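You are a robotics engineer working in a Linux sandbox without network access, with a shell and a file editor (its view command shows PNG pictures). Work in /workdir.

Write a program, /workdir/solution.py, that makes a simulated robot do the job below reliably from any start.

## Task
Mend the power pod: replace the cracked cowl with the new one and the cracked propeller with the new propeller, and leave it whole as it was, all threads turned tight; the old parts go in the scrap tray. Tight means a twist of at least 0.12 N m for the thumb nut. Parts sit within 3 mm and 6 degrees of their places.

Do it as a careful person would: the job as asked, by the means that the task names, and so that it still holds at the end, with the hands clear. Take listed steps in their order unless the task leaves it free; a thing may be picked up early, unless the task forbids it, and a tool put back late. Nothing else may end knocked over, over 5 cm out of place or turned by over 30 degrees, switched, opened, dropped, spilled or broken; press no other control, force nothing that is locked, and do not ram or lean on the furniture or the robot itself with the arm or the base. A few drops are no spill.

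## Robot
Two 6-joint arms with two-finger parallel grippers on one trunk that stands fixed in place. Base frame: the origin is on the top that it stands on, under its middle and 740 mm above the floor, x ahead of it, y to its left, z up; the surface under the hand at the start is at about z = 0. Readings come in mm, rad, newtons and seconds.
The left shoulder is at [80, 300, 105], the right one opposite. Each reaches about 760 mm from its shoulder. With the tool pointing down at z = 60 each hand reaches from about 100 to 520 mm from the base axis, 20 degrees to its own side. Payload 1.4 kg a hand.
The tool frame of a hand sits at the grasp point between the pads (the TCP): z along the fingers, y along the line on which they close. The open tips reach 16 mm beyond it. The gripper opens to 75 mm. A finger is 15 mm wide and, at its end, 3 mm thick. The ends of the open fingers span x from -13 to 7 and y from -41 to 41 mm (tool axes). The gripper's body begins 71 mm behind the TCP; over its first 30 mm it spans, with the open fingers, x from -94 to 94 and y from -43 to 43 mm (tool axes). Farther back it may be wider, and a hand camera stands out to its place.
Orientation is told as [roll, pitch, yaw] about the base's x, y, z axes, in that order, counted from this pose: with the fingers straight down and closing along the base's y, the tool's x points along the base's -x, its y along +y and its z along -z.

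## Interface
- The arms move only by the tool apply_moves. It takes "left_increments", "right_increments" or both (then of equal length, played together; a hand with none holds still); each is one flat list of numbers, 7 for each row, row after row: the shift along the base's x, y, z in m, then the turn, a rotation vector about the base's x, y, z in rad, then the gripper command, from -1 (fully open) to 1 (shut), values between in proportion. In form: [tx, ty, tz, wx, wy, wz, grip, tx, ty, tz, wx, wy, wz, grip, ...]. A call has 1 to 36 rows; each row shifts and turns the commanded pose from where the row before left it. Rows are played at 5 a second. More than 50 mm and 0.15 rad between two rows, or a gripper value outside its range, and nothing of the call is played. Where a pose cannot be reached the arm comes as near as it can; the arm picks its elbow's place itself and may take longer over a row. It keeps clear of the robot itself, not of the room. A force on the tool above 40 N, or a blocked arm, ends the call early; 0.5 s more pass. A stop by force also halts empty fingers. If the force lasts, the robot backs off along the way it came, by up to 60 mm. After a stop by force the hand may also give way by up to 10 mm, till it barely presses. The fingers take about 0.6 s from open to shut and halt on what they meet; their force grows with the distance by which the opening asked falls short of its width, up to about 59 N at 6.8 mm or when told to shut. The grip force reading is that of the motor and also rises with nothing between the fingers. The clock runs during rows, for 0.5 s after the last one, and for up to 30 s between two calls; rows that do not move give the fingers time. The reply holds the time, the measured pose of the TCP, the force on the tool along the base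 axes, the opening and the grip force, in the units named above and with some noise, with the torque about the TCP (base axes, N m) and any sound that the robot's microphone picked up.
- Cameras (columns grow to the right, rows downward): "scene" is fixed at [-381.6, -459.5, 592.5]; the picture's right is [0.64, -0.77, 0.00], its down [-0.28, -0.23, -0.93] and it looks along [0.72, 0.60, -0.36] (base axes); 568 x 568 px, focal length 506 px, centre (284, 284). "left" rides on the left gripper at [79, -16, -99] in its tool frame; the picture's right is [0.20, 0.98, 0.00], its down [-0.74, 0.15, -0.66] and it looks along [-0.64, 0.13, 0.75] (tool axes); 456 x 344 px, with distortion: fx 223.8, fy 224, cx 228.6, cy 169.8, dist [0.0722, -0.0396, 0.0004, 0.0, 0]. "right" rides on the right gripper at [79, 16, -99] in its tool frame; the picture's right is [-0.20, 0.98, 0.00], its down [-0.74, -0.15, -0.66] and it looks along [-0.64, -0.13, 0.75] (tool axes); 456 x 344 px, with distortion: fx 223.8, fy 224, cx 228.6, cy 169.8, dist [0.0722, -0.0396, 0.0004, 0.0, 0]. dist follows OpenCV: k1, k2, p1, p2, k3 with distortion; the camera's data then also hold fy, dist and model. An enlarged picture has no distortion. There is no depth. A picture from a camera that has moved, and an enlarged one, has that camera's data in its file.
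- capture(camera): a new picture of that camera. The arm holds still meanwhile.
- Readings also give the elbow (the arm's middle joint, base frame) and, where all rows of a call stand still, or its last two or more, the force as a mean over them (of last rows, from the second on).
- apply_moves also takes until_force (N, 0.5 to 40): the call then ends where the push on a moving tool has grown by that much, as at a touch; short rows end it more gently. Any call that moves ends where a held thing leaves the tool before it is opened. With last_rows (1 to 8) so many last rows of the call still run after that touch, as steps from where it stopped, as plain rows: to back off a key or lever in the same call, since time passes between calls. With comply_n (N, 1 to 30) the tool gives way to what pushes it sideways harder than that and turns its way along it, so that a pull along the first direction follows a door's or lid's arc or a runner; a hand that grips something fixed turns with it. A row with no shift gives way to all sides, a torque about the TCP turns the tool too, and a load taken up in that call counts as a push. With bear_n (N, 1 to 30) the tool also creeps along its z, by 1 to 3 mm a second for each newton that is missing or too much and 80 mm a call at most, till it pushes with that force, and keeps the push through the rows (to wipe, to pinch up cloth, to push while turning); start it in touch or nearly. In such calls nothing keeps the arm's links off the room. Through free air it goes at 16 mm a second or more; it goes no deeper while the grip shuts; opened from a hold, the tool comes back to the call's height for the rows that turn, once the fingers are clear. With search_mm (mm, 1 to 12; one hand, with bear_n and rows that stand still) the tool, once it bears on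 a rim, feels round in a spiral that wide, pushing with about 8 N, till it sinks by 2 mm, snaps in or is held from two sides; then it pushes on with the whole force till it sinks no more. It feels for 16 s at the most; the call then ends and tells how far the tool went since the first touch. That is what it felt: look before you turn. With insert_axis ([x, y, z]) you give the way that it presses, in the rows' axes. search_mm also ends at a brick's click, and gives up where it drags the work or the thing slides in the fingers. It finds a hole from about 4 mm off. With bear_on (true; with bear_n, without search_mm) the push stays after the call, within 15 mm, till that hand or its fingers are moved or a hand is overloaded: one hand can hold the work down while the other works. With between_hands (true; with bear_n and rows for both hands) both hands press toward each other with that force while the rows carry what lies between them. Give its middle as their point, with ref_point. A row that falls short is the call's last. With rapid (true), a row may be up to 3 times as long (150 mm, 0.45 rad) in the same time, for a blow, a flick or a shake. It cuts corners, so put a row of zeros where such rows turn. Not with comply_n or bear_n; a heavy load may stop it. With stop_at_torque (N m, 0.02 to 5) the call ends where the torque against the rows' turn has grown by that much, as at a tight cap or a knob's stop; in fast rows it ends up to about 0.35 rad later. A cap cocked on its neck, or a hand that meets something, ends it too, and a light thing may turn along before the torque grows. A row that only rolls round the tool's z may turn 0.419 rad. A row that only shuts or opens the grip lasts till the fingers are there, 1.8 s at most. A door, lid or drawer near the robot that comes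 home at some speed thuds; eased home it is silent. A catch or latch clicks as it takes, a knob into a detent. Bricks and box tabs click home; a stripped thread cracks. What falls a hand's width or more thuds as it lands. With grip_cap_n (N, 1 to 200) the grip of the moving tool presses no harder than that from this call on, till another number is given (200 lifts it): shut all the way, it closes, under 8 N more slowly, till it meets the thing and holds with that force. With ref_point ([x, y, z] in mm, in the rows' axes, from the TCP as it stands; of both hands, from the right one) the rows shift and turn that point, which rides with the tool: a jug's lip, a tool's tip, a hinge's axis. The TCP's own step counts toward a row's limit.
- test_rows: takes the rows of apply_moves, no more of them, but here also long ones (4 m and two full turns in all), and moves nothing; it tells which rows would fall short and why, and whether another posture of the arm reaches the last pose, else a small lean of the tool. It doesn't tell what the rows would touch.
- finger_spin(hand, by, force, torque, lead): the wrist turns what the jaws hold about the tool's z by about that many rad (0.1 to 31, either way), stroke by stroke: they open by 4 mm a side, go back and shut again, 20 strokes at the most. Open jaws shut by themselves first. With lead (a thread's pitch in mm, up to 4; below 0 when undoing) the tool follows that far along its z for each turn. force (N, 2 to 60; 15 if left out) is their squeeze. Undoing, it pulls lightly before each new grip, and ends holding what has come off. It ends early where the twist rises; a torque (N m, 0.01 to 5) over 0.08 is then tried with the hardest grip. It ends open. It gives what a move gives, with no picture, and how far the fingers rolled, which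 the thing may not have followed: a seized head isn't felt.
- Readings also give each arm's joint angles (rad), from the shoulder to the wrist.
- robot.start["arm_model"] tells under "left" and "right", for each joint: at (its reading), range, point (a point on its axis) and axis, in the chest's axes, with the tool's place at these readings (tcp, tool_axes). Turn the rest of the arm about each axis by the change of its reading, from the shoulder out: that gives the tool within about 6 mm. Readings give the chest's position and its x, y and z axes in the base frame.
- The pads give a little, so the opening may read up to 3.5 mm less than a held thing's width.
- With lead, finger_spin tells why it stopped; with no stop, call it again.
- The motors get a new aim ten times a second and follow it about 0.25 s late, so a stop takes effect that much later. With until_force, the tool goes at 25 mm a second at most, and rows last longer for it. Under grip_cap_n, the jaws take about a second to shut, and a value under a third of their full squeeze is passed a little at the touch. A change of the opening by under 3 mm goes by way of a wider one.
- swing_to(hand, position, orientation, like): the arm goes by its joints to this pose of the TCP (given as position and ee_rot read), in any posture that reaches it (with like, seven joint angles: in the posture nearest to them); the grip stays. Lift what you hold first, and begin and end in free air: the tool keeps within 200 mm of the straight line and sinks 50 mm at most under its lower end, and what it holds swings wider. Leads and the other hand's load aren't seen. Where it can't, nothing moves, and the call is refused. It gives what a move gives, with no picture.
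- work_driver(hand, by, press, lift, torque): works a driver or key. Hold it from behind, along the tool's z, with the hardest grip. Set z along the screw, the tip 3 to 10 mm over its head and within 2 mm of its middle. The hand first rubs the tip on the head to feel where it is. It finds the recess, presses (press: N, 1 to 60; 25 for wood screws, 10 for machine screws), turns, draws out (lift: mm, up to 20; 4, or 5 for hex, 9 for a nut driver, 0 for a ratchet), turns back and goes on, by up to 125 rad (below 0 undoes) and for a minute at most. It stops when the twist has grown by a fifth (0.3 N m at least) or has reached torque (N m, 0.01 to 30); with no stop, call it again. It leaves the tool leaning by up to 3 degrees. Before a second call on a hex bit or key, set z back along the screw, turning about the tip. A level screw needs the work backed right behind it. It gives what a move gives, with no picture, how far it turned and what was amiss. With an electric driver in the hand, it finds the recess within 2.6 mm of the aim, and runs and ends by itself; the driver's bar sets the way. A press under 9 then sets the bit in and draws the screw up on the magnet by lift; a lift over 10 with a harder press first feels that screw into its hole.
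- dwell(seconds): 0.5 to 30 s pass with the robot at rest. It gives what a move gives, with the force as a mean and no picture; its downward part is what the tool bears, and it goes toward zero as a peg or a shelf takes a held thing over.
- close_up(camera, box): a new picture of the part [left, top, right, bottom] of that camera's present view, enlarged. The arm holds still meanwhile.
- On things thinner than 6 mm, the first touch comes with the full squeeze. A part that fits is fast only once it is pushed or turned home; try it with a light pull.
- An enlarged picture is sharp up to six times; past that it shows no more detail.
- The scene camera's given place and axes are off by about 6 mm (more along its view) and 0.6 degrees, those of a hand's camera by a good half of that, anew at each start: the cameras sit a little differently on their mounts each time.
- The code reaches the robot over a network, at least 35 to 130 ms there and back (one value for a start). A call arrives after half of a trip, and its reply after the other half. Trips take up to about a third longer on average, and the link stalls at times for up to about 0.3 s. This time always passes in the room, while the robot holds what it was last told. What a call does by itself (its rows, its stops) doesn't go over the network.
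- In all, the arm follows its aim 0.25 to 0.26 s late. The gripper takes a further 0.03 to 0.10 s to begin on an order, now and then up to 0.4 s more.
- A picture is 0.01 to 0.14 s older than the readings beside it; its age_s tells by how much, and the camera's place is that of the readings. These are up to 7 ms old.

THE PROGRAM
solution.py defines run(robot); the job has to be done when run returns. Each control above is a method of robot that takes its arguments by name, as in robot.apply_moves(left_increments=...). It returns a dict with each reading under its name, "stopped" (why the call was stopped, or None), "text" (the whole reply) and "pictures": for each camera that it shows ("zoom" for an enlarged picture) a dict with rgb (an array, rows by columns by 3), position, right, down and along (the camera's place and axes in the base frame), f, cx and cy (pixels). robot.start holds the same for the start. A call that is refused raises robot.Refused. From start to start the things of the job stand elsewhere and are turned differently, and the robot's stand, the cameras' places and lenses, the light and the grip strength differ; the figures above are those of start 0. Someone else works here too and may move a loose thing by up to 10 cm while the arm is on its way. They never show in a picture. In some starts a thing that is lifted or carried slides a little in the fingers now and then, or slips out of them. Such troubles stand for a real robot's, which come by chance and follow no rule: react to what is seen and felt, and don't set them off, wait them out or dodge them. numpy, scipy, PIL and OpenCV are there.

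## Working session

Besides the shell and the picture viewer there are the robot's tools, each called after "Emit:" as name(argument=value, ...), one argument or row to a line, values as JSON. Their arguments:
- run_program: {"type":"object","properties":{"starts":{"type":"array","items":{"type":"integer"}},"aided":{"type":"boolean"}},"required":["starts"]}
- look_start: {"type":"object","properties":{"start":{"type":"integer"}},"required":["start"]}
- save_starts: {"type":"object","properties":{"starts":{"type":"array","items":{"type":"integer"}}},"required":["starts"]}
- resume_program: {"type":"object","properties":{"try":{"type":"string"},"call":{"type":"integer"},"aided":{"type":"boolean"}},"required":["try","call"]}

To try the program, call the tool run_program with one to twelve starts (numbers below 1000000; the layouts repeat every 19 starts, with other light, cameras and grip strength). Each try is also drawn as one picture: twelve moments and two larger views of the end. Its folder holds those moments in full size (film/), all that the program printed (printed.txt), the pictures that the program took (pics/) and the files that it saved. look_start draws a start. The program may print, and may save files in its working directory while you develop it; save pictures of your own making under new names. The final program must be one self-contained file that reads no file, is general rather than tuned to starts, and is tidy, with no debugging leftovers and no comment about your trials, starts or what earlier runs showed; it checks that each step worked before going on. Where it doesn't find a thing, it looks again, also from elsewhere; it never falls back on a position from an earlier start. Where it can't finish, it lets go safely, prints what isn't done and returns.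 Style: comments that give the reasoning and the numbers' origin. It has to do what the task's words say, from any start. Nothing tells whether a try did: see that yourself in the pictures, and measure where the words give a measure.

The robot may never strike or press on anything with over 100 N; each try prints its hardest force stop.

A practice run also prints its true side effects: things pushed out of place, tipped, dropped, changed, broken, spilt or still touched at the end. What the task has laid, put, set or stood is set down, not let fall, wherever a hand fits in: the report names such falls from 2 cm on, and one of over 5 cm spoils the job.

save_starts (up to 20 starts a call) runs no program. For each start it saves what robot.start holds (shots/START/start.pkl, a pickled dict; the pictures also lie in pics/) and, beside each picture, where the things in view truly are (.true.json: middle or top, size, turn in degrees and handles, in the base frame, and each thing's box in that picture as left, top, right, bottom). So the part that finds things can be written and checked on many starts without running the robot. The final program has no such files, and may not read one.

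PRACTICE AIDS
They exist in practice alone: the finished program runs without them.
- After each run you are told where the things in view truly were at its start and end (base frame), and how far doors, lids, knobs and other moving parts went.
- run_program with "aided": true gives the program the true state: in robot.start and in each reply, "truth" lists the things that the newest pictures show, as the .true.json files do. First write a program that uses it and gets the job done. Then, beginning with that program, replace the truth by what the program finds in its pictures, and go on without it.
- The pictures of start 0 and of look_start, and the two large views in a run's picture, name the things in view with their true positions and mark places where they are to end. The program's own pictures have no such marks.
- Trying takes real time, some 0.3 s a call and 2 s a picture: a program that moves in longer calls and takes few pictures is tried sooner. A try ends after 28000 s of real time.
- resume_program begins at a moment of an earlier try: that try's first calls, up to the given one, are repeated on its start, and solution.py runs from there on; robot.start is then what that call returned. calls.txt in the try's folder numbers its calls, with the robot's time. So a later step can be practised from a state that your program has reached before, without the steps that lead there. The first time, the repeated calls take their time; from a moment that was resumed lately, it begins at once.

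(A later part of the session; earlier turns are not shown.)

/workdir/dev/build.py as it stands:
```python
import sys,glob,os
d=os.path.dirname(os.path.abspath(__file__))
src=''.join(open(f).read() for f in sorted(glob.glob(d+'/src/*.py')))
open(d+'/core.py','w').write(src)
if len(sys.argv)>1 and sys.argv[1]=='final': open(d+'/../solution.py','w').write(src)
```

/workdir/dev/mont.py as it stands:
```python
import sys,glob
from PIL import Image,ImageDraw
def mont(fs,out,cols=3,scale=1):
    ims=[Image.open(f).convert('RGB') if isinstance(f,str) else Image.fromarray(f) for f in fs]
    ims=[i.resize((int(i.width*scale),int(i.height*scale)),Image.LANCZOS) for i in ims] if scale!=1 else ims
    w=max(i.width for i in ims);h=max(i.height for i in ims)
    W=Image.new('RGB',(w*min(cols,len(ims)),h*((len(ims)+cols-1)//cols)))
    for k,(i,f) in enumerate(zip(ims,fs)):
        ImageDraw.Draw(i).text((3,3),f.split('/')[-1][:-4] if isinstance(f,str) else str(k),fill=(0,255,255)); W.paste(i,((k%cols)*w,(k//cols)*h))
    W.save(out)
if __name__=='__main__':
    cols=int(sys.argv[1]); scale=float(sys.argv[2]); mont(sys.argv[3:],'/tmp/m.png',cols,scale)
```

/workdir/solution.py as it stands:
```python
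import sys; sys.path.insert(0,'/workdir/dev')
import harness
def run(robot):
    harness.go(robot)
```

```bash
cd /workdir/dev; cat src/30_vision.py src/40_arm.py
```

```text
# ------------------------------------------------------------------ vision

Fit = namedtuple("Fit", "pose share count information")


class View:
    """A picture and the pose of its camera (x right, y down, z along the sight)."""

    def __init__(self, picture, pose=None):
        self.rgb = picture["rgb"].astype(np.float32)
        self.size = np.array(self.rgb.shape[1::-1])
        self.focal = np.array([picture["f"], picture.get("fy", picture["f"])])
        self.middle = np.array([picture["cx"], picture["cy"]])
        self.distortion = np.array(picture.get("dist", np.zeros(5)), float)
        self.told = frame_of(picture["position"], [picture["right"], picture["down"], picture["along"]])
        self.pose = self.told if pose is None else pose
        self.blockers = []
        self.leniency = 0.0         # how much an edge counts that goes against its cue

    @property
    def eye(self):
        return self.pose[:3, 3]

    def pixels(self, points):
        local = carry(inverse(self.pose), points)
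        flat = local[..., :2] / np.maximum(local[..., 2:], 1.0)
        # The lens polynomial turns back far outside the picture, so it is held there.
        square = np.minimum((flat ** 2).sum(-1, keepdims=True), 1.8)
        return self.middle + self.focal * flat * (1 + self.distortion[0] * square + self.distortion[1] * square ** 2)

    def rays(self, pixels):
        bent = flat = (np.asarray(pixels, float) - self.middle) / self.focal
        for _ in range(5):
            square = (flat ** 2).sum(-1, keepdims=True)
            flat = bent / (1 + self.distortion[0] * square + self.distortion[1] * square ** 2)
        return unit(np.concatenate([flat, np.ones_like(flat[..., :1])], -1) @ self.pose[:3, :3].T)

    def at_height(self, pixels, height):
        rays = self.rays(pixels)
        return self.eye + rays * (height - self.eye[2]) / np.minimum(rays[..., 2:], -0.02)

    def within(self, pixels, border=3):
        return ((pixels > border) & (pixels < self.size - border)).all(-1)

    def colours(self, pixels):
        # Pixel centres lie at half numbers.
        return cv2.remap(self.rgb, (pixels - 0.5).astype(np.float32), None, cv2.INTER_LINEAR,
                         borderMode=cv2.BORDER_REPLICATE)

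    def scale(self, point):
        """Pixels a millimetre at that point."""
        return self.focal[0] / max((point - self.eye) @ self.pose[:3, 2], 20.0)

    def visible(self, points, others=()):
        seen = self.within(self.pixels(points))
        for body, pose in [*self.blockers, *others]:
            if seen.any():
                seen[seen] = ~hides(body, pose, points[seen], self.eye, 0.8)
        return seen

    def outline(self, body, pose, others=()):
        """The body's edge points that show, placed in the room."""
        rows = placed_edges(pose, body.edges(carry(inverse(pose), self.eye)))
        rows = rows[self.visible(rows[:, :3], others)]
        return rows[~hides(body, pose, rows[:, :3], self.eye, -0.3)] if len(rows) else rows

    def normals(self, rows):
        pixels = self.pixels(rows[:, :3])
        along, out = (self.pixels(rows[:, :3] + 0.1 * rows[:, k:k + 3]) - pixels for k in (3, 6))
        normals = unit(along[:, ::-1] * (1, -1))
        return pixels, normals * np.where((normals * out).sum(1) < 0, -1, 1)[:, None]

    def find_edges(self, pixels, normals, cues, width):
        """For each point the offset of the likeliest edge along its normal, and a weight from 0 to 1."""
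        steps = np.arange(-np.ceil(width) - 4, np.ceil(width) + 4.1, 0.5)
        across = pixels[:, None] + steps[:, None] * normals[:, None]
        along = (normals[:, ::-1] * (1, -1))[:, None]
        colours = sum(self.colours(across + k * along) for k in (-1, 0, 1)) / 3
        change = -2 * gaussian_filter1d(colours, 1.6, axis=1, order=1)
        strength = norm(change)
        score = self.edge_score(change / (gaussian_filter1d(colours, 2, axis=1) + 25), cues[:, None])
        peak = np.zeros(strength.shape, bool)
        peak[:, 1:-1] = (strength[:, 1:-1] >= strength[:, :-2]) & (strength[:, 1:-1] > strength[:, 2:])
        # Changes under 2 % a pixel are grain; from 10 % on, all edges count alike.
        weight = np.where(peak & (score > 0.02) & (abs(steps) <= width), np.tanh(score / 0.1), 0)
        best = (weight * np.exp(-0.5 * (steps / width) ** 2)).argmax(1).clip(1, len(steps) - 2)
        index = np.arange(len(pixels))
        before, top, after = (strength[index, best + k] for k in (-1, 0, 1))
        fraction = np.clip(0.25 * (before - after) / np.minimum(before - 2 * top + after, -1e-6), -0.5, 0.5)
        return steps[best] + fraction, weight[index, best]

    def edge_score(self, change, cues):
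        strength = norm(change)
        return np.where(cues.any(-1), np.maximum((change * cues).sum(-1), self.leniency * strength), 0.7 * strength)


def rough_places(view, body, pose, others, reach, count):
    """Slide the outline over the picture, up to reach mm each way; the best few poses and the step in pixels."""
    rows = view.outline(body, pose, others)
    if len(rows) < 10:
        return [], 0
    centre = centre_of(body, pose)
    scale, distance = view.scale(centre), norm(centre - view.eye)
    step = max(1.5, min(reach * scale / 9, 6.0))
    picture = np.log(cv2.GaussianBlur(view.rgb, (0, 0), 0.7 * step) + 25)
    slopes = [cv2.Sobel(picture, -1, 1 - k, k) * step / 8 for k in (0, 1)]
    rows = rows[::1 + len(rows) // 130]
    pixels, normals = view.normals(rows)
    middle = view.pixels(centre)
    span = np.arange(-int(reach * scale / step), int(reach * scale / step) + 1) * step
    shifts = np.stack(np.meshgrid(span, span), -1).reshape(-1, 2)
    size = max(norm(pixels - middle).max(), 10.0)
    half = min(int(min(reach, 15.0) / distance * size / (1.5 * step) + 0.5), 3)
    found = []
    for growth in 1 + np.arange(-half, half + 1) * 1.5 * step / size:
        spots = middle + (pixels - middle) * growth + shifts[:, None]
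        u, v = np.moveaxis(spots.astype(int).clip(0, view.size - 1), -1, 0)
        change = -(slopes[0][v, u] * normals[:, :1] + slopes[1][v, u] * normals[:, 1:])
        scores = (np.tanh(view.edge_score(change, rows[:, 9:]) / 0.15) * view.within(spots)).sum(1)
        found += [(scores[k], shifts[k], growth) for k in np.argsort(-scores)[:12 * count]]
    chosen = []
    for _, shift, growth in sorted(found, key=lambda entry: -entry[0]):
        if len(chosen) < count and all(norm(shift - other) > 2.5 * step for other, _ in chosen):
            chosen.append((shift, growth))
    return [frame(view.eye + view.rays(middle + shift) * distance / growth - centre) @ pose
            for shift, growth in chosen], step


def refine(view, body, pose, guess, prior, others, widths):
    """Gauss-Newton on the distances to the picture's edges, in ever narrower bands, with outliers played down."""
    for width in widths:
        rows = view.outline(body, pose, others)
        if len(rows) < 10:
            return Fit(pose, 0.0, 0, np.zeros((6, 6)))
        pixels, normals = view.normals(rows)
        offsets, weights = view.find_edges(pixels, normals, rows[:, 9:], width)
        pull = np.stack([((view.pixels(rows[:, :3] + 0.1 * axis) - pixels) * normals).sum(1) / 0.1
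                         for axis in (X, Y, Z)], 1)
        jacobian = np.hstack([pull, np.cross(rows[:, :3] - pose[:3, 3], pull)])
        strayed, step = difference(pose, guess), np.zeros(6)
        for round_ in range(5):
            misses = offsets - jacobian @ step
            trust = weights / (1 + (misses / (width / (1.5 if round_ == 0 else 3.5))) ** 2) ** 2
            # Neighbouring points err alike, so each counts as good to one pixel only.
            information = jacobian.T @ (trust[:, None] * jacobian)
            step = np.linalg.solve(information + prior, jacobian.T @ (trust * offsets) - prior @ strayed)
        pose = stepped(pose, step)
    near = max(1.0, 0.2 * view.scale(pose[:3, 3]))
    hits = np.minimum(2.5 * weights, 1) * (abs(offsets - jacobian @ step) < near)
    return Fit(pose, hits.mean(), hits.sum(), information)


def track(view, body, guess, slack, lean, turn=None, others=(), tries=3):
    """Fit a body's pose to a picture, from a guess good to slack mm, lean rad of tilt and turn rad about its z.

    The fit's share is the part of the visible outline that lies on an edge of the picture."""
    axis = guess[:3, 2]
    prior = np.zeros((6, 6))
    prior[:3, :3] = np.eye(3) * (2 / slack) ** 2
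    prior[3:, 3:] = (np.eye(3) - np.outer(axis, axis)) / lean ** 2 + np.outer(axis, axis) / (turn or 1e-4) ** 2
    starts, step = rough_places(view, body, guess, others, slack, tries)
    widths = (2.5 * step + 1, 1.6 * step + 1, 3.5, 2.5, 2)
    return best([Fit(guess, 0.0, 0, np.zeros((6, 6))), *(refine(view, body, pose, guess, prior, others, widths) for pose in starts)])


def best(fits):
    return max(fits, key=lambda fit: fit.share * fit.count)


class Camera:
    """Each camera has a colour cast of its own, so it learns the table's colour and tells things by the difference."""
    TABLE = np.array(list(product(range(100, 401, 15), range(-630, 631, 15), [0.0])))

    def __init__(self, robot, name):
        self.robot, self.name = robot, name
        self.lens = View(robot.start["pictures"][name])
        self.table_tints = np.zeros((0, 3))

    def shoot(self, points):
        """A picture, enlarged to these points of the room if any are given and lie in view."""
        reply = None
        if points is not None:
            pixels, size = self.lens.pixels(points), self.lens.size
            low, high = np.maximum(pixels.min(0) - 4, 0), np.minimum(pixels.max(0) + 4, size)
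            half = np.maximum((high - low) / 2, size / 12)          # past six times no more detail shows
            middle = np.clip((low + high) / 2, half, size - half)
            if (high - low).min() > 4:
                reply = self.robot.close_up(camera=self.name, box=np.r_[middle - half, middle + half].tolist())
        reply = reply or self.robot.capture(camera=self.name)
        return View(next(iter(reply["pictures"].values())))

    def tints(self, view):
        """log(R/G), log(G/B) and log(G) of each pixel, less those of the table."""
        tints = np.log(cv2.GaussianBlur(view.rgb, (0, 0), 0.8) + 6) @ np.array([[1, 0, 0], [-1, 1, 1], [0, -1, 0]])
        if view.focal[0] < 1.05 * self.lens.focal[0] or not len(self.table_tints):      # close-ups show too little table
            u, v = view.pixels(self.TABLE[view.visible(self.TABLE)]).astype(int).T
            self.table_tints = np.vstack([self.table_tints, tints[v, u]])
        return tints - (np.median(self.table_tints, 0) if len(self.table_tints) else np.median(tints, (0, 1)))

    def shares(self, view, points, colours, others=()):
        """What share of the points shows in each of the colours; none if most points are hidden."""
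        seen = view.visible(points, others)
        u, v = view.pixels(points[seen]).astype(int).T
        tints = self.tints(view)[v, u]
        return [coloured(tints, colour).mean() if seen.mean() > 0.15 else 0.0 for colour in colours]


class SceneCamera(Camera):
    def __init__(self, robot):
        super().__init__(robot, "scene")

    def look(self, points=None):
        view = self.shoot(points)
        view.pose = frame(self.lens.eye - view.eye) @ view.told
        return view


def coloured(tints, bounds):
    low, high = np.transpose(bounds)
    return ((tints > low) & (tints < high)).all(-1)


def patches(view, tints, bounds):
    """The pixels of each connected patch whose tint lies within the bounds, largest first; the hand is left out."""
    mask = coloured(tints, bounds)
    coarse = np.stack(np.meshgrid(*(np.arange(2, side, 4) for side in view.size)), -1)
    behind = view.eye + 400 * view.rays(coarse.reshape(-1, 2))
    for body, pose in view.blockers:
        hand = hides(body, pose, behind, view.eye, 2.0).reshape(coarse.shape[:2]).astype(np.uint8)
        mask &= cv2.resize(hand, mask.shape[::-1], interpolation=cv2.INTER_NEAREST) == 0
    _, labels, stats, _ = cv2.connectedComponentsWithStats(mask.astype(np.uint8))
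    order = [k for k in np.argsort(-stats[:, cv2.CC_STAT_AREA]) if k and stats[k, cv2.CC_STAT_AREA] >= 12]
    return [np.argwhere(labels == k)[:, ::-1] + 0.5 for k in order[:30]]


# --------------------------------------------------------------------- arm

Sighting = namedtuple("Sighting", "joints stand root")


class Arm(Camera):
    """One arm, moved in true poses.

    The motors' readings miss the true pose by several degrees, but smoothly: by an offset
    at each joint and a shift of the whole arm. These errors are fitted to the sightings
    of the stand, and all moves go through the fitted model."""

    # Spreads of the errors: joint offsets, shift of the tool, tilt of the foot, sag of shoulder
    # and elbow, turn and remaining shift of the camera on its mount.
    SPREADS = np.r_[np.array([1.0, 1.5, 1.5, 4.0, 3.0, 3.0]) * DEG, [10.0] * 3, [0.2 * DEG] * 2, [0.5 * DEG] * 2,
                    [0.4 * DEG] * 3, [0.3] * 3]
    OPEN = 75.0
    CRUISE = 195.0              # of the tool on long ways: what it holds then passes 25 mm over the shaft
    LEANS = np.arange(0, 50, 2.5) * DEG
    STOP_MARGIN = 0.03          # rad kept from each joint's end: the aim leads the reading by up to 0.02

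    def __init__(self, robot, side):
        super().__init__(robot, side)
        model = robot.start["arm_model"][side]
        chest = np.array(robot.start["chest position"])
        self.used = [k for k, axis in enumerate(model["axis"]) if np.any(axis)]
        self.at = np.array(model["at"])[self.used]
        self.limits = np.array(model["range"])[self.used]
        self.points = np.array(model["point"])[self.used] + chest
        self.axes = unit(np.array(model["axis"])[self.used])
        self.first_tool = frame_of(model["tcp"] + chest, model["tool_axes"])
        self.foot = self.points[0] * (1, 1, 0)
        self.told_mount = inverse(self.first_tool) @ self.lens.told
        self.mount = self.told_mount
        self.sightings = []
        self.pivot = self.at
        self.set_errors(np.zeros(len(self.SPREADS)))
        self.opening = self.OPEN
        self.held = self.grasp = None           # the thing in the fingers, and its pose in the tool frame
        self.heard = []
        self.read(robot.start)
        self.aim = self.joints

    def read(self, reply):
        self.heard += [reply["heard"]] if "heard" in reply else []
        self.joints = np.array(reply[self.name + "_joint angles"])[self.used]
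        self.gap = reply[self.name + "_finger_gap"]
        self.force = np.array(reply[self.name + "_force"])
        self.torque = np.array(reply[self.name + "_torque"])

    # The model

    def chain(self, joints):
        """The tool's pose at these angles, and its Jacobian."""
        pose, axes, points = np.eye(4), np.empty((6, 3)), np.empty((6, 3))
        for k in range(6):
            axes[k], points[k] = pose[:3, :3] @ self.axes[k], carry(pose, self.points[k])
            pose = pose @ about(self.points[k], self.axes[k] * (joints[k] - self.at[k]))
        pose = pose @ self.first_tool
        return pose, np.vstack([np.cross(axes, pose[:3, 3] - points).T, axes.T])

    def set_errors(self, errors):
        self.errors = errors
        self.local = self.room = np.eye(4)
        told = self.chain(self.pivot)[0][:3, 3]
        off = self.true_pose(self.pivot)[:3, 3]
        self.room = about(off, np.r_[errors[9:11], 0], told - off + errors[6:9])
        self.camera = about(Z * Fingers.TIP, errors[13:16], errors[16:19]) @ self.mount

    def true_joints(self, joints):
        # The sag follows how far the upper arm and the forearm reach out.
        upper, fore = np.sin(joints[1]), np.sin(joints[1] + joints[2])
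        return joints + self.errors[:6] + np.r_[0, self.errors[11] * (upper + fore - 1.3), self.errors[12] * (fore - 1), 0, 0, 0]

    def true_pose(self, joints):
        return self.local @ self.room @ self.chain(self.true_joints(joints))[0]

    @property
    def pose(self):
        return self.true_pose(self.joints)

    def solve(self, goal, joints=None, told=False, margin=STOP_MARGIN):
        """The angles that bring the tool to a true pose, or None if it is out of reach."""
        if joints is None:
            joints = self.seed(goal)
        goal = goal if told else inverse(self.local @ self.room) @ goal
        for _ in range(25):
            pose, jacobian = self.chain(joints if told else self.true_joints(joints))
            miss = difference(goal, pose)
            if norm(miss[:3]) < 0.01 and norm(miss[3:]) < 5e-5:
                return joints if told or min((joints - self.limits[:, 0]).min(), (self.limits[:, 1] - joints).min()) > margin else None
            step = np.linalg.lstsq(jacobian, miss, rcond=1e-9)[0]
            joints = joints + step * min(1.0, 0.5 / abs(step).max())
        return None

    def seed(self, goal):
        """An elbow-up posture that faces the goal."""
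        swing = self.azimuth(goal[:3, 3])
        roll = wrap(yaw_of(goal) - swing)
        return np.array([swing * self.axes[0, 2], 0.4, 1.4, 1.3, np.pi / 2, roll * np.sign(self.axes[5, 2])])

    def azimuth(self, point):
        return bearing(point - self.foot)

    def reaches(self, goals, spare=0.025):
        return all(self.solve(goal, margin=self.STOP_MARGIN + spare) is not None for goal in goals)

    def leaning(self, pose, lean):
        return about(pose[:3, 3], -lean * heading(self.azimuth(pose[:3, 3]) + np.pi / 2)) @ pose

    def at_height(self, pose, height):
        """The same pose at another height. The wrist cannot point straight down high up, so it leans out as it must."""
        pose = lifted(pose, height - pose[2, 3])
        for lean in self.LEANS:
            if self.reaches([self.leaning(pose, lean)]):
                return self.leaning(pose, lean)
        raise Trouble(f"the {self.name} hand does not reach {np.round(pose[:3, 3])}")

    def facing(self, target, height=CRUISE, lean=0.0, turn=0.0, angle=22 * DEG):
        """A pose from which the camera sees the target that angle off the fingers' way; they hide all past 32 degrees."""
        for more in self.LEANS:
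            pose = self.leaning(frame(target, tool_axes(self.azimuth(target) + turn, 0)), lean + more)
            sight, eye = pose[:3, :3] @ (-np.sin(angle), 0, np.cos(angle)), pose[:3, :3] @ self.camera[:3, 3]
            place = target - eye + sight * (height + eye[2] - target[2]) / min(sight[2], -0.3)
            ahead = heading(self.azimuth(target))
            pose[:3, 3] = (place + ahead * max(160 - (place - self.foot) @ ahead, 0)) * (1, 1, 0) + height * Z
            if self.reaches([pose]):
                return pose
        raise Trouble(f"the {self.name} hand finds no place to look at {np.round(target)}")

    def clear_of_itself(self, goal, opening):
        """Near its foot the hand may meet the arm's own base; the robot tells, for a pose 6 mm nearer still."""
        if norm((goal[:3, 3] - self.foot)[:2]) > 260:
            return True
        joints = self.solve(frame(-6 * heading(self.azimuth(goal[:3, 3]))) @ goal)
        if joints is None:
            return False
        reply = self.robot.test_rows(**{self.name + "_increments": self.row(self.joints, joints, opening)})
        return not any("would fall short" in key for key in reply)

    def calibrate(self, stand, free_stand=False):
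        """Fit the errors to all sightings, and the stand's place with them if it is not known yet."""
        def stand_at(values):
            return about(stand[:3, 3], values[-1] * Z, np.r_[values[-3:-1], 0]) @ stand if free_stand else stand

        def misses(scaled):
            values = scaled * spreads
            self.set_errors(values[:len(self.SPREADS)])
            return np.concatenate([seen.root @ difference(seen.stand, inverse(self.true_pose(seen.joints) @ self.camera)
                                                          @ stand_at(values)) for seen in self.sightings] + [scaled])

        spreads = np.r_[self.SPREADS, [100.0, 100.0, 1.0] if free_stand else []]
        scaled = least_squares(misses, np.zeros(len(spreads)), max_nfev=8).x
        if len(self.sightings) > 3:         # enough of them to outvote a bad one
            scaled = least_squares(misses, scaled, loss="soft_l1", f_scale=2.0, max_nfev=10).x
        misses(scaled)
        return stand_at(scaled * spreads)

    def note_sighting(self, view, fit):
        """Keep a fit of the stand, in the camera's axes, weighted by how well it and the model can be trusted."""
        to_camera = np.kron(np.eye(2), view.pose[:3, :3].T)
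        spread = to_camera @ np.linalg.inv(fit.information + 1e-4 * np.eye(6)) @ to_camera.T
        spread += np.diag([0.3] * 3 + [0.1 * DEG] * 3) ** 2
        self.sightings.append(Sighting(self.joints, inverse(view.pose) @ fit.pose,
                                       np.linalg.cholesky(np.linalg.inv(spread)).T))

    # The camera

    def look(self, points=None):
        self.lens.pose = self.pose @ self.camera
        view = self.shoot(points)
        # The picture tells the camera's place more finely than the rounded joint readings do.
        fine = self.solve(view.told @ inverse(self.told_mount), self.joints, told=True)
        self.joints = self.joints if fine is None else fine
        view.pose = self.pose @ self.camera
        view.blockers = [(Fingers(self.gap), self.pose)] + ([(self.held.body, self.pose @ self.grasp)] if self.held else [])
        return view

    def find_mount(self):
        """The open fingers' outlines tell where the camera sits on the hand."""
        fingers = Fingers(self.OPEN)
        view = self.look(carry(self.pose, [(0, -52, 26), (0, 52, 26), (6, -58, -25), (6, 58, -25), (-25, 0, -10)]))
        view.blockers = []
        fit = track(view, fingers, self.pose, 11, 1e-4)
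        if fit.share > 0.7:
            self.mount = inverse(fit.pose) @ self.pose @ self.mount
            self.set_errors(self.errors)
        return fit.share > 0.7

    # Moves

    def row(self, since, to, opening):
        step = difference(self.chain(to)[0], self.chain(since)[0])
        return np.r_[step[:3] / 1000, step[3:], 1 - 2 * opening / self.OPEN].tolist()

    def play(self, postures, openings=None, **options):
        """Send the arm through these postures, a row each; tells why it stopped early, if it did."""
        openings = [self.opening] * len(postures) if openings is None else openings
        rows = list(map(self.row, [self.aim, *postures], postures, openings))
        for first in range(0, len(rows), 36):
            try:
                reply = self.robot.apply_moves(**{self.name + "_increments": sum(rows[first:first + 36], [])}, **options)
            except self.robot.Refused as refusal:
                self.aim = self.joints
                raise Trouble(f"a move of the {self.name} hand was refused ({refusal})")
            self.read(reply)
            self.opening = openings[:first + 36][-1]
            stop = reply["stopped"] or next((key for key in reply if "out of reach" in key), None)
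            if stop:
                self.aim = self.joints
                return stop
        self.aim = postures[-1]
        return None

    def follow(self, postures, openings=None, **options):
        stop = self.play(postures, openings, **options)
        if stop:
            raise Trouble(f"the {self.name} hand was stopped ({stop})")

    def path(self, goals, pace, joints=None, turn=0.12):
        """Postures along straight lines through the goals, pace mm and turn rad apart at most."""
        postures, joints = [], self.aim if joints is None else joints
        for goal in goals:
            start = self.true_pose(joints)
            way = difference(goal, start)
            count = max(1, int(np.ceil(max(norm(way[:3]) / pace, norm(way[3:]) / turn))))
            for k in range(1, count + 1):
                joints = self.solve(stepped(start, way * k / count), joints, margin=0.0)
                if joints is None:
                    raise Trouble(f"the {self.name} hand does not reach {np.round(goal[:3, 3])}")
                postures.append(joints)
        return postures

    def push(self, *goals, pace=4.0):
        """Move the aim only: where something holds the hand back, the soft joints press on it, about 1 N a mm."""
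        postures = self.path(goals, pace)
        self.follow(postures + postures[-1:])

    def move(self, *goals, pace=15.0):
        """Move through free air. The step is reckoned from the reading, so the lag of the joints drops out."""
        self.aim = self.joints
        self.push(*goals, pace=pace)

    def settle(self, goal):
        """Go to a pose and make up for where the joints stuck; far out that is by up to 6 mm."""
        self.move(goal, pace=4)
        for _ in range(3):
            miss = (goal - self.pose)[:3, 3]
            if abs(miss[2]) < 1.3 and norm(miss) < 3:
                break
            self.move(goal, pace=2)

    def travel(self, goal, opening=None):
        """Up to the cruising height, along the joints so as to curve round the arm's foot, and down to the goal."""
        self.aim, start = self.joints, self.pose
        up = self.path([self.at_height(start, max(self.CRUISE, start[2, 3]))], 25)
        over = self.solve(self.at_height(goal, max(self.CRUISE, goal[2, 3])))
        poses = [self.chain(joints)[0] for joints in np.linspace(up[-1], over, 9)]
        steps = np.array(list(map(difference, poses[1:], poses)))
        count = int(np.ceil(8 * max(norm(steps[:, :3]).max() / 32, norm(steps[:, 3:]).max() / 0.13, 0.1)))
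        down = self.path([goal], 25, over)
        rest = [*np.linspace(up[-1], over, count + 1)[1:], *down, down[-1]]
        self.follow(up + rest, [self.opening] * len(up) + [self.opening if opening is None else opening] * len(rest))

    def touch_down(self, goal):
        """Go down through a pose till something holds the hand back by 2.5 mm; tells how far over the pose that is."""
        for depth in (4, 8, 12, 16):
            self.push(lifted(goal, -depth))
            over = self.pose[2, 3] - goal[2, 3]
            if over + depth > 2.5:
                return over
        raise Trouble(f"the {self.name} hand met nothing to rest on")

    def grip(self, opening):
        self.follow([self.aim], [opening])
```

```bash
cd /workdir/dev; cat src/50_bench.py; cat harness.py; ls ../runs | tail -30
```

```text
# -------------------------------------------------------------------- bench

POD, TABLE, SCRAP, HAND = "on the pod", "on the table", "in the scrap tray", "in the hand"

# Bounds of log(R/G), log(G/B) and log(G) over those of the wooden table, as sampled from pictures of the parts.
WOOD = (-0.13, 0.13), (-0.18, 0.18), (-1, 1)
RED = (0.7, 9), (-0.6, 0.2), (-3, 0.5)
ORANGE = (0.3, 0.95), (0.25, 9), (-2.5, 0.6)
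YELLOW = (-0.25, 0.22), (0.75, 9), (-1.2, 9)
BRASS = (-0.15, 0.4), (0.25, 1.3), (-2, 0.5)
GREEN = (-9, -0.4), (-0.25, 0.4), (-1.5, 1)
WHITE = (-0.4, -0.08), (-0.8, -0.15), (-0.4, 9)
GREY = (-0.4, -0.08), (-0.8, -0.13), (-1.2, 1)
BLACK = (-0.4, -0.08), (-0.8, -0.13), (-3, -0.5)


class Thing:
    """A loose thing: how it looks, how it is gripped, and where it is."""

    def __init__(self, name, body, tint, place, seat=0.0, level=1.5, floor=0.0):
        self.name, self.body, self.tint, self.place = name, body, tint, place
        self.seat = seat            # the height of its foot on the pod
        self.level = level          # how far over its foot the fingertips grip it
        self.floor = floor          # the height of what it lies on
        self.pose = None

    @property
    def flat(self):
        return self.level < 5

    @property
    def opening(self):
        """Of the fingers round it. Those round a hub stay narrow enough to land on the propeller's rest, 32 mm wide."""
        return self.body.width + (9 if isinstance(self.body, Propeller) else 16)

    @property
    def headroom(self):
        """How far the hand rises from its grip till the fingertips are clear of it and the camera sees it whole."""
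        return max(30, self.body.height - self.level + 10)

    def fills(self, gap):
        """The pads give by up to 3.5 mm, and a grip off the middle of a round part is narrower still."""
        return -6 < gap - 2 * self.body.radius_at(self.level) < 1.5

    def __str__(self):
        return self.name


class Bench:
    """What is known of the things on the table, and the looking that keeps it true."""

    # Views of the stand that calibrate an arm: height, lean, turn, and angle off the fingers' way.
    SIGHTINGS = [(210, 8, 0, 26), (170, 0, 0, 38), (190, 20, 0, 18), (190, 10, 45, 24), (190, 10, -45, 24), (180, 0, 0, 32)]
    # Places to look at when a thing is sought; each view spans about 500 by 250 mm of the table.
    SURVEY = np.array(list(product((210, 350, 480), (-480, -240, 0, 240, 480), [0.0])))

    def __init__(self, robot):
        self.scene = SceneCamera(robot)
        self.arms = [Arm(robot, "left"), Arm(robot, "right")]
        self.arm = None             # the one at work
        self.stand = None
        self.rest = None            # its pose, once the new propeller is off it
        # The cone is gripped over the blades, a cowl low enough to be on its straight wall.
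        self.cone = Thing("cone", CONE, WHITE, POD, seat=99.0, level=12.5)
        self.nut = Thing("thumb nut", NUT, BRASS, POD, seat=114.0, level=3.0)
        self.washer = Thing("washer", WASHER, GREY, POD, seat=108.0, level=2.5)
        self.old_propeller = Thing("cracked propeller", OLD_PROPELLER, GREY, POD, seat=99.0)
        self.backplate = Thing("backplate", BACKPLATE, BLACK, POD, seat=91.0)
        self.old_cowl = Thing("cracked cowl", OLD_COWL, RED, POD, seat=36.0, level=18.0)
        self.new_cowl = Thing("new cowl", NEW_COWL, YELLOW, TABLE, seat=36.0, level=18.0)
        self.new_propeller = Thing("new propeller", NEW_PROPELLER, ORANGE, TABLE, seat=99.0, level=2.5, floor=Rest.PIN_FOOT)
        self.tray = Thing("scrap tray", TRAY, GREEN, TABLE)
        self.things = [self.cone, self.nut, self.washer, self.old_propeller, self.backplate, self.old_cowl,
                       self.new_cowl, self.new_propeller, self.tray]

    def seated(self, thing, yaw=None):
        """A part's pose on the pod. The blades lie along the stand, as in the leaflet's view from above."""
        return upright(self.stand[:3, 3] + thing.seat * Z, yaw_of(self.stand) if yaw is None else yaw)

    def pod(self):
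        """The pod as it stands, in the stand's frame, without the blades, which may have turned."""
        parts = [(thing.body, frame(thing.seat * Z)) for thing in self.things
                 if thing.place == POD and not isinstance(thing.body, Propeller)]
        return Group([(STAND, frame()), *MOTOR, *SHAFT, *parts])

    def bodies(self, but=None):
        found = [(thing.body, thing.pose) for thing in self.things
                 if thing is not but and thing.pose is not None and thing.place != HAND]
        if self.stand is not None:
            found += [(body, self.stand @ pose) for body, pose in [(STAND, frame()), *MOTOR, *SHAFT]]
        return found + ([] if self.rest is None else [(REST, self.rest)])

    # The arms

    def arms_for(self, *points):
        return sorted(self.arms, key=lambda arm: max(norm((point - arm.foot)[:2]) for point in points))

    def use(self, arm):
        """Only one arm works at a time; the other waits on its own side."""
        if self.arm not in (None, arm):
            self.withdraw()
        self.arm = arm
        if self.stand is not None and not arm.sightings:
            self.calibrate()

    def withdraw(self):
        arm = self.arm
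        aside = np.sign(arm.foot[1]) * 25 * DEG
        arm.travel(arm.at_height(frame(arm.foot + 210 * heading(aside), tool_axes(aside, 0)), arm.CRUISE), arm.OPEN)

    def calibrate(self):
        """Sight the stand from several sides. The first arm to do so also settles where the stand is."""
        arm, mounted = self.arm, False
        first = not any(other.sightings for other in self.arms)
        for height, *angles in self.SIGHTINGS * 2:
            goal = arm.facing(self.stand[:3, 3] + 40 * Z, height, *np.radians(angles))
            arm.move(goal, pace=25) if arm.sightings else arm.travel(goal, arm.OPEN)
            mounted = mounted or arm.find_mount()
            pod = self.pod()
            view = arm.look(corners_of(pod, self.stand, 5 if arm.sightings else 45))
            if arm.sightings:
                fit = track(view, pod, self.stand, 10, 1.5 * DEG, 1.5 * DEG)
            else:
                # The wrist's readings may be off by up to 10 degrees, which tilts and turns the whole view.
                across = heading(arm.azimuth(self.stand[:3, 3]) + np.pi / 2)
                guesses = [about(self.stand[:3, 3] + 50 * Z, (pitch * across + turn * Z) * DEG) @ self.stand
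                           for pitch in (-6, 0, 6) for turn in (-7, 0, 7)]
                fit = best(track(view, pod, guess, 60, 4 * DEG, 4 * DEG, tries=1) for guess in guesses)
            if fit.share > 0.5:
                arm.note_sighting(view, fit)
                self.stand = arm.calibrate(self.stand, first)
            if len(arm.sightings) == len(self.SIGHTINGS):
                return
        arm.sightings = []
        raise Trouble(f"the {arm.name} hand's camera does not make out the pod")

    def sight_pod(self):
        """Take out what error the arm's model has left, here at the pod."""
        arm = self.arm
        view = arm.look(carry(self.stand, list(product((-45, 45), (-48, 48), (10, 150)))))
        blades = [(thing.body, thing.pose) for thing in (self.old_propeller, self.new_propeller) if thing.place == POD]
        fit = track(view, self.pod(), self.stand, 5, 0.3 * DEG, 0.3 * DEG, blades, tries=2)
        if fit.share > 0.45:
            arm.local = self.stand @ inverse(fit.pose) @ arm.local

    # Finding things

    def examine(self, camera, thing, guess, slack):
        """Take a close-up of where the thing should be; its pose if it is there, else None."""
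        body = thing.body
        turns = np.arange(24) * body.period / 24 if body.period else [0.0]
        view = camera.look(np.vstack([corners_of(body, guess @ upright((0, 0, 0), turn), slack) for turn in turns]))
        fit = best(track(view, body, guess @ upright((0, 0, 0), turn), slack, 0.7 * DEG, 6 * DEG if body.period else None,
                         self.bodies(but=thing), tries=1 if body.period else 3) for turn in turns)
        # A single straight edge would fit well and yet leave the place open.
        if fit.share < 0.55 or fit.count < 20 or np.linalg.eigvalsh(fit.information[:2, :2])[0] < 0.3:
            return None
        if thing is self.tray:
            # Much of its outline is often hidden, and other straight edges abound; its floor must show too.
            green, wood = camera.shares(view, footprint(body, fit.pose, -12), (GREEN, WOOD), self.bodies(but=thing))
            if green < 0.3 or wood > 0.08:
                return None
        middle = centre_of(body, fit.pose)
        sight = middle - view.eye
        # From afar the size in the picture tells the distance less well than the known height does.
        shift = sight * (guess[2, 3] - fit.pose[2, 3]) / sight[2] if norm(sight) > 260 else 0
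        return upright(fit.pose[:3, 3] + shift, yaw_of(guess) + wrap(yaw_of(fit.pose) - yaw_of(guess), np.pi))

    def likely_places(self, camera, thing):
        """Rough poses for the patches of the thing's colour and size in a whole picture."""
        view, body, places = camera.look(), thing.body, []
        for pixels in patches(view, camera.tints(view), thing.tint):
            spots = view.at_height(pixels, thing.floor + body.high[2] / 2)
            middle = spots.mean(0)
            size = norm(np.ptp(pixels, axis=0)) / view.scale(middle) / norm(body.high - body.low)
            if 0.2 < size < 1.6 and middle[0] > 0 and min(norm((middle - arm.foot)[:2]) for arm in self.arms) < 640:
                long_way = np.linalg.eigh(np.cov(spots[:, :2].T))[1][:, 1]
                places.append(upright(np.r_[middle[:2], thing.floor], bearing(long_way) - np.pi / 2))
        if thing.pose is not None:
            places.sort(key=lambda pose: norm(pose[:3, 3] - thing.pose[:3, 3]))
        return places[:4]

    def outlooks(self, thing):
        """The cameras to look for a thing with, each put in its place first: nearest to where it last was, then all over."""
        last = None if thing.pose is None else thing.pose[:3, 3] * (1, 1, 0)
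        if last is not None and self.arm:
            yield self.aimed_at(last)
        yield self.scene
        around = last if last is not None else self.SURVEY.mean(0) if self.stand is None else self.stand[:3, 3]
        for target in sorted(self.SURVEY, key=lambda target: norm(target - around)):
            if not self.arm or (norm(target - self.arm.foot) > 540 and not self.arm.held):
                self.use(self.arms_for(target)[0])
            if norm(target - self.arm.foot) <= 540:
                yield self.aimed_at(target)
        yield self.scene

    def aimed_at(self, target):
        arm = self.arm
        arm.travel(arm.facing(target), None if arm.held else arm.OPEN)
        return arm

    def search(self, thing):
        for camera in self.outlooks(thing):
            for guess in self.likely_places(camera, thing):
                pose = self.examine(camera, thing, guess, np.clip(norm(thing.body.high) / 2, 15, 50))
                if pose is not None:
                    return self.note(thing, pose)
        raise Trouble(f"the {thing} is nowhere to be seen")

    def note(self, thing, pose):
        if thing is self.tray and thing.pose is not None:
            pose = upright(pose[:3, 3], yaw_of(thing.pose) + wrap(yaw_of(pose) - yaw_of(thing.pose), np.pi))
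            for scrap in self.things:
                if scrap.place == SCRAP:
                    scrap.pose = pose @ inverse(thing.pose) @ scrap.pose
        thing.pose = pose

    def in_tray(self, point):
        return box_distance(carry(inverse(self.tray.pose), point) * (1, 1, 0), TRAY.high[:2], TRAY.height) < 0

    def take_stock(self):
        """Find the pod, calibrate the nearer arm on it, and find the new parts and the tray."""
        pod = Thing("pod", self.pod(), RED, TABLE)
        self.search(pod)
        self.stand = pod.pose
        self.use(self.arms_for(self.stand[:3, 3])[0])
        for thing in self.things:
            if thing.place == POD:
                thing.pose = self.seated(thing)
        # The scene camera is off by a centimetre or two; the stand, now well known, tells by how much.
        seen = self.examine(self.scene, pod, self.stand, 30)
        if seen is not None:
            self.scene.lens.pose = frame(self.stand[:3, 3] - seen[:3, 3]) @ self.scene.lens.pose
        for thing in (self.new_cowl, self.new_propeller, self.tray):
            self.search(thing)

    def is_free(self, thing, pose, place):
        """Whether the hand's camera shows bare table round the thing's pose, or else the tray's floor with its lettering."""
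        points = footprint(thing.body, pose, 22 if place == TABLE else 4)
        green, wood = self.arm.shares(self.arm.look(), points, (GREEN, WOOD))
        return wood > 0.96 if place == TABLE else green > 0.5 and wood < 0.04
# development harness: logs every fit, pickles the job at each step
import sys,pickle,os,time,traceback; sys.path.insert(0,'/workdir/dev')
import numpy as np, cv2, core
from core import *
from dbg import overlay,ps
from PIL import Image
np.set_printoptions(precision=1,suppress=True,linewidth=200)
LOG=None; SHOTS=[]; T0=time.time()
def log(*a):
    global LOG
    if LOG is None: LOG=open('log.txt','w')
    print(f'[{R.n} {R.t:.0f}s]',*a,file=LOG,flush=True)
class Rb:
    def __init__(s,robot,n=0): s._r=robot; s.n=n; s.start=robot.start; s.Refused=robot.Refused; s.t=0; s.truth=robot.start.get('truth')
    def __getattr__(s,k):
        if k.startswith('__'): raise AttributeError(k)
        f=getattr(s._r,k)
        def g(**kw):
            s.n+=1; r=f(**kw); s.t=r.get('time_s',s.t)
            if r.get('truth'):
                s.truth=r['truth']; print(s.n,s.t,[(t['name'],t['centre'],t['yaw'],t['tilt']) for t in s.truth if 'centre' in t and 'tilt' in t and any(w in t['name'] for w in ('cowl','prop','nut','wash','spinner','tray'))],file=open('truth.txt','a'))
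            if k=='apply_moves':
                h='right' if 'right_increments' in kw else 'left'; rows=len(kw[h+'_increments'])//7
                extra={a:v for a,v in r.items() if a not in('text','pictures','truth','time_s','stopped','arm_model') and not a.startswith(('left_','right_','chest','stopped')) and 'joints allow' not in a}
                fr=[x.name for x in traceback.extract_stack()[:-1] if x.filename.endswith('core.py') and x.name not in('play','follow','work','transfer','<genexpr>')]
                arm=JOB.arms[h=='right']; q=np.array(r[h+'_joint angles'])[arm.used]
                log('    mv','/'.join(fr[-3:]),rows,ps(arm.true_pose(q)),'F',np.array(r[h+'_force']),'Tz',r[h+'_torque'][2],'gap',r[h+'_finger_gap'],r['stopped'] or '',extra or '')
            return r
        return g
    def __getstate__(s): return {'n':s.n}
def true(name):
    for t in R.truth or []:
        if name.split()[-1] in t['name'] and (len(name.split())==1 or name.split()[0] in t['name']) and 'centre' in t and 'rest' not in t['name']: return f"TRUE {t['centre'][:2]} z{t.get('foot_top_z')} yaw {t.get('yaw')} tilt {t.get('tilt')}"
    return ''
FITS=[]
_track=core.track
def track_(view,body,guess,*a,**k):
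    f=_track(view,body,guess,*a,**k); FITS.append((view,body,guess,f,a,k)); return f
core.track=track_
def flush(tag):
    groups={}
    for x in FITS: groups.setdefault(id(x[0]),[]).append(x)
    FITS.clear()
    for g in groups.values():
        v,b,guess,f,a,k=max(g,key=lambda x:x[3].share*x[3].count)
        n=len(SHOTS); SHOTS.append(tag); os.makedirs('fits',exist_ok=True)
        im=overlay(v,[(b,f.pose)],1); cv2.putText(im,f'{n} {tag} {f.share:.2f}',(3,14),0,0.5,(255,0,255),1); Image.fromarray(im).save(f'fits/{n:03d}.jpg',quality=88)
        v2=pickle.loads(pickle.dumps(v)); v2.rgb=v2.rgb.astype(np.uint8); pickle.dump((tag,v2,b,guess,f,a,k),open(f'fits/{n:03d}.pkl','wb'))
        log(f'  fit {n}',tag,f'{f.share:.2f}/{f.count:.0f}',ps(f.pose),'d',difference(f.pose,guess)[:3])
def hook(cls,name,after=None,before=None):
    old=getattr(cls,name)
    def new(self,*a,**k):
        if before: before(self,*a,**k)
        r=None
        try: r=old(self,*a,**k); return r
        finally:
            if after: after(self,r,*a,**k)
    setattr(cls,name,new)
hook(Bench,'examine',lambda s,r,cam,th,*a:(flush(f'ex {cam.name} {th}'),log('   ->',None if r is None else ps(r),true(th.name))))
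hook(Bench,'sight_pod',lambda s,r:flush('pod'))
hook(Arm,'find_mount',lambda s,r:flush('mount'))
hook(Arm,'note_sighting',lambda s,r,*a:flush('cal'))
hook(Bench,'calibrate',lambda s,r:(flush('calfail'),log('CAL',s.arm.name,np.degrees(s.arm.errors[:6]),s.arm.errors[6:9],ps(s.stand))))
hook(Job,'check_hold',lambda s,r:(flush('hold'),s.arm.held and log('   grasp',ps(s.arm.grasp),'room',ps(s.arm.pose@s.arm.grasp),true(s.arm.held.name))))
hook(Job,'plan',lambda s,r,th,d:log('PLAN',th,d,None if r is None else ps(th.pose@inverse(r))))
hook(Job,'stroke',lambda s,r,*a:r and log('STROKE',np.degrees(r[1:])))
hook(Bench,'is_free',lambda s,r,th,p,d:log('  free',r,p[:2,3],d))
hook(Camera,'shares',lambda s,r,*a:log('   shares',np.round(np.array(r)*100)))
hook(Bench,'likely_places',lambda s,r,cam,th:log('  likely',cam.name,th,[p[:2,3].round() for p in r or []]))
hook(Job,'recover',before=lambda s:log('RECOVER'))
def tr_init(s,*a): Exception.__init__(s,*a); log('TROUBLE',*a)
Trouble.__init__=tr_init
def save(s,th,d):
    k=12-len(s.steps); pickle.dump(s,open(f'state{k}.pkl','wb')); log('STEP',k,th,d,f'real {time.time()-T0:.0f}')
    if k>=STOP: raise SystemExit
hook(Job,'transfer',before=save)
STOP=99
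def go(robot,state=None,stop=99,main=None):
    global R,JOB,STOP
    STOP=stop; R=Rb(robot)
    try:
        if state:
            JOB=pickle.load(open('/workdir/runs/'+state+'.pkl','rb')); R.n=JOB.scene.robot.n
            for c in [JOB.scene,*JOB.arms]: c.robot=R
            JOB.take_stock=lambda:None; Job.__getstate__=lambda s:{k:v for k,v in s.__dict__.items() if k!='take_stock'}
        else: JOB=Job(R)
        if main: main(JOB)
        else:
            try: JOB.work()
            except Trouble as t: print('Stopped:',t); log('STOPPED',t)
            JOB.leave()
    except SystemExit: pass
    log('END',f'real {time.time()-T0:.0f}')
032_start18
032_start4
032_start6
032_start7
032_start8
032_start9
033_start10
033_start12
033_start13
033_start14
033_start15
033_start201
033_start202
033_start203
033_start204
033_start205
033_start206
033_start6
034_start1003
034_start1011
034_start15
034_start201
034_start2022
034_start3037
034_start4040
034_start5058
034_start6
034_start60007
034_start70111
034_start812345
```

```bash
cd /workdir/runs; ls 034_start1011 | head -30; grep -n "STEP\|TROUBLE" 034_start1011/log.txt; grep -n "grasp" 034_start1011/log.txt | cut -c1-260; cat ../dev/dbg.py | head -40
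```

```text
calls.txt
film
film.png
fits
log.txt
pics
printed.txt
solution.py
state0.pkl
state1.pkl
state10.pkl
state11.pkl
state2.pkl
state3.pkl
state4.pkl
state5.pkl
state6.pkl
state7.pkl
state8.pkl
state9.pkl
truth.txt
30:[22 21s] STEP 0 cone on the table real 72
50:[39 49s] STEP 1 thumb nut on the table real 109
104:[89 158s] STEP 2 washer on the table real 246
125:[107 182s] STEP 3 cracked propeller in the scrap tray real 273
156:[128 216s] STEP 4 backplate on the table real 329
176:[145 243s] STEP 5 cracked cowl in the scrap tray real 362
200:[162 272s] STEP 6 new cowl on the pod real 402
222:[182 310s] STEP 7 backplate on the pod real 453
244:[201 343s] STEP 8 new propeller on the pod real 493
305:[256 452s] TROUBLE the new propeller does not go on
363:[307 541s] STEP 9 washer on the pod real 760
385:[326 573s] STEP 10 thumb nut on the pod real 803
464:[401 717s] STEP 11 cone on the pod real 984
40:[32 40s]    grasp [ 1.2 -0.1 27. ] [-0.3  2.8  1. ] room [235.1 356.3 115.3] [ 0.1 -0.5 17.3] TRUE [233.0, 358.0] z[115.0, 166.0] yaw -72.0 tilt 1
94:[82 150s]    grasp [ 0.8 -0.2 18.2] [ -0.6  -0.5 100.9] room [241.7 260.  116.7] [  1.5  -0.4 -93. ] TRUE [239.0, 261.0] z[117.0, 128.0] yaw -149.0 tilt 1
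115:[100 174s]    grasp [-1.3 -0.2 18.3] [-0.5 -0.8  1.4] room [250.9 162.  114.6] [  0.4  -0.4 -37.3] TRUE [249.0, 164.0] z[115.0, 121.0] yaw -126.0 tilt 1
141:[118 204s]    grasp [ 0.8 -0.1 18.4] [16.1  0.  90.4] room [459.3 123.  117.4] [ -0.3  -0.2 -92.9] TRUE [455.0, 124.0] z[115.0, 125.0] yaw 178.0 tilt 0
146:[121 208s]    grasp [ 0.9 -0.1 18.2] [16.2  0.2 90.4] room [456.9  52.1 123.2] [  0.3  -0.1 -91.7] TRUE [454.0, 54.0] z[120.0, 132.0] yaw 179.0 tilt 1
166:[138 234s]    grasp [-0.2 -0.3 15.9] [ 0.5 -0.3  1.3] room [176.9  94.5 115.7] [ -0.8   0.4 -61.1] TRUE [175.0, 97.0] z[113.0, 122.0] yaw -151.0 tilt 1
190:[155 264s]    grasp [ 5.2 -0.1 33.3] [ 0.3 16.3  1.6] room [394.  117.4 115.4] [ -0.    1.1 -30.6] TRUE [392.0, 119.0] z[114.0, 167.0] yaw -120.0 tilt 1
211:[172 290s]    grasp [-0.5  0.2 33.2] [ 3.1  2.4 69. ] room [370.4 305.4 144.7] [  0.9   0.  -68.4] TRUE [369.0, 306.0] z[144.0, 197.0] yaw -178.0 tilt 1
234:[192 329s]    grasp [-0.4 -0.3 16.7] [ 1.1 -0.6  1.3] room [366.4 302.6 142.4] [-1.1 -0.9 -0.6] TRUE [366.0, 303.0] z[141.0, 151.0] yaw -90.0 tilt 2
255:[209 359s]    grasp [-2.1 -0.1 16.9] [-2.2  0.7 90. ] room [368.1 304.2 147.2] [ 1.9  0.3 -0.8] TRUE [367.0, 308.0] z[146.0, 157.0] yaw -90.0 tilt 1
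272:[225 390s]    grasp [-2.6 -0.1 17.4] [-2.9  1.2 89.9] room [367.3 301.8 133.7] [ 0.8  0.5 -0.4] TRUE [366.0, 303.0] z[131.0, 144.0] yaw -90.0 tilt 2
289:[241 421s]    grasp [-2.6 -0.  17.3] [-3.1  1.4 89.9] room [368.  302.2 134.5] [-0.1  0.2 -0.3] TRUE [366.0, 305.0] z[131.0, 148.0] yaw -90.0 tilt 3
309:[259 455s]    grasp [-3.3 -0.1 18.1] [-3.5  1.1 89.9] room [233.1 458.6 115.3] [  0.9  -0.  -47.7] TRUE [230.0, 459.0] z[110.0, 124.0] yaw -137.0 tilt 2
330:[276 482s]    grasp [ 0.9 -0.1 16.6] [-1.5  0.8 90. ] room [365.9 303.5 145.5] [ 1.2  1.  -0.7] TRUE [364.0, 306.0] z[144.0, 155.0] yaw -90.0 tilt 1
347:[292 513s]    grasp [ 0.7 -0.  16.9] [-1.6  1.3 90. ] room [366.8 302.2 135.1] [ 0.1  0.8 -0.5] TRUE [365.0, 302.0] z[132.0, 146.0] yaw -90.0 tilt 2
375:[317 558s]    grasp [ 0.  -0.3 16. ] [ 0.3 -0.6  1.6] room [367.2 304.  144.6] [-0.5 -0.9 -1. ] TRUE [364.0, 306.0] z[143.0, 150.0] yaw -89.0 tilt 1
397:[336 588s]    grasp [ 0.5 -0.5 16.2] [ -1.6  -0.1 101.2] room [368.2 302.8 142.8] [   1.8    0.3 -100.5] TRUE [368.0, 305.0] z[140.0, 152.0] yaw -157.0 tilt 2
475:[417 735s]    grasp [-1.5 -0.3 27.5] [ 0.9 -0.6 80.5] room [366.6 304.7 143.7] [-0.6 -1.1  0.5] TRUE [365.0, 309.0] z[144.0, 195.0] yaw -89.0 tilt 1
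# development helpers round the core
import sys,pickle,os,json; sys.path.insert(0,'/workdir/dev')
import numpy as np, cv2
import core
from core import *
from PIL import Image
from mont import mont
np.set_printoptions(precision=2,suppress=True,linewidth=200)
def overlay(view,items,k=2,others=()):
    im=cv2.resize(view.rgb.astype(np.uint8),None,fx=k,fy=k,interpolation=cv2.INTER_CUBIC)
    for i,(b,p) in enumerate(items):
        rows=view.outline(b,p,others)
        for u in view.pixels(rows[:,:3])*k: cv2.circle(im,(int(u[0]),int(u[1])),1 if k>1 else 0,[(0,255,255),(0,255,0),(255,0,255)][i%3],-1)
    return im
def ps(T):
    from scipy.spatial.transform import Rotation as Rot
    R=T[:3,:3] if T[2,2]>0 else T[:3,:3]@np.diag([-1,1,-1])
    return f"{T[:3,3].round(1)} {Rot.from_matrix(R).as_euler('xyz',degrees=True).round(1)}"
class Wrap:
    """counts calls, prints replies"""
    def __init__(s,robot,n=0,loud=False): s._r=robot; s.n=n; s.start=robot.start; s.Refused=robot.Refused; s.loud=loud; s.truth=robot.start.get('truth')
    def __getattr__(s,k):
        if k.startswith('__'): raise AttributeError(k)
        f=getattr(s._r,k)
        def g(**kw):
            s.n+=1; r=f(**kw); s.last=r
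            if r.get('truth'): s.truth=r['truth']
            if 'left_position' in r:
                h='right' if 'right_increments' in kw or kw.get('hand')=='right' else 'left'
                extra={a:v for a,v in r.items() if a not in('text','pictures','truth','time_s','stopped','arm_model') and not a.startswith(('left_','right_','chest')) and 'joints allow' not in a}
                if s.loud or extra or r['stopped']: print(f'#{s.n}',k[:5],r['time_s'],r[h+'_position'],'F',r[h+'_force'],'T',r[h+'_torque'],'gap',r[h+'_finger_gap'],r[h+'_gripper_force'],r['stopped'] or '',extra or '')
            return r
        return g
    def __getstate__(s): return {'n':s.n}
    def show(s,*names):
        for t in s.truth or []:
            if any(n in t['name'] for n in names): print('   TRUE',t['name'],t.get('centre'),t.get('size'),'yaw',t.get('yaw'),'tilt',t.get('tilt'),t.get('foot_top_z'))
def keep(name,obj): pickle.dump(obj,open(f'/workdir/dev/state_{name}.pkl','wb'))
def fetch(name): return pickle.load(open(f'/workdir/dev/state_{name}.pkl','rb'))
def scene_at(rb,cam,P,half=45):
```

```bash
cd /workdir/dev; cp ../solution.py stub.py; python3 build.py final; wc ../solution.py; grep -n "open(\|import " ../solution.py
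```

```text
 1658 10296 83341 ../solution.py
1:from collections import namedtuple
2:from contextlib import suppress
3:from itertools import product
5:import cv2
6:import numpy as np
7:from scipy.ndimage import gaussian_filter1d
8:from scipy.optimize import least_squares
```

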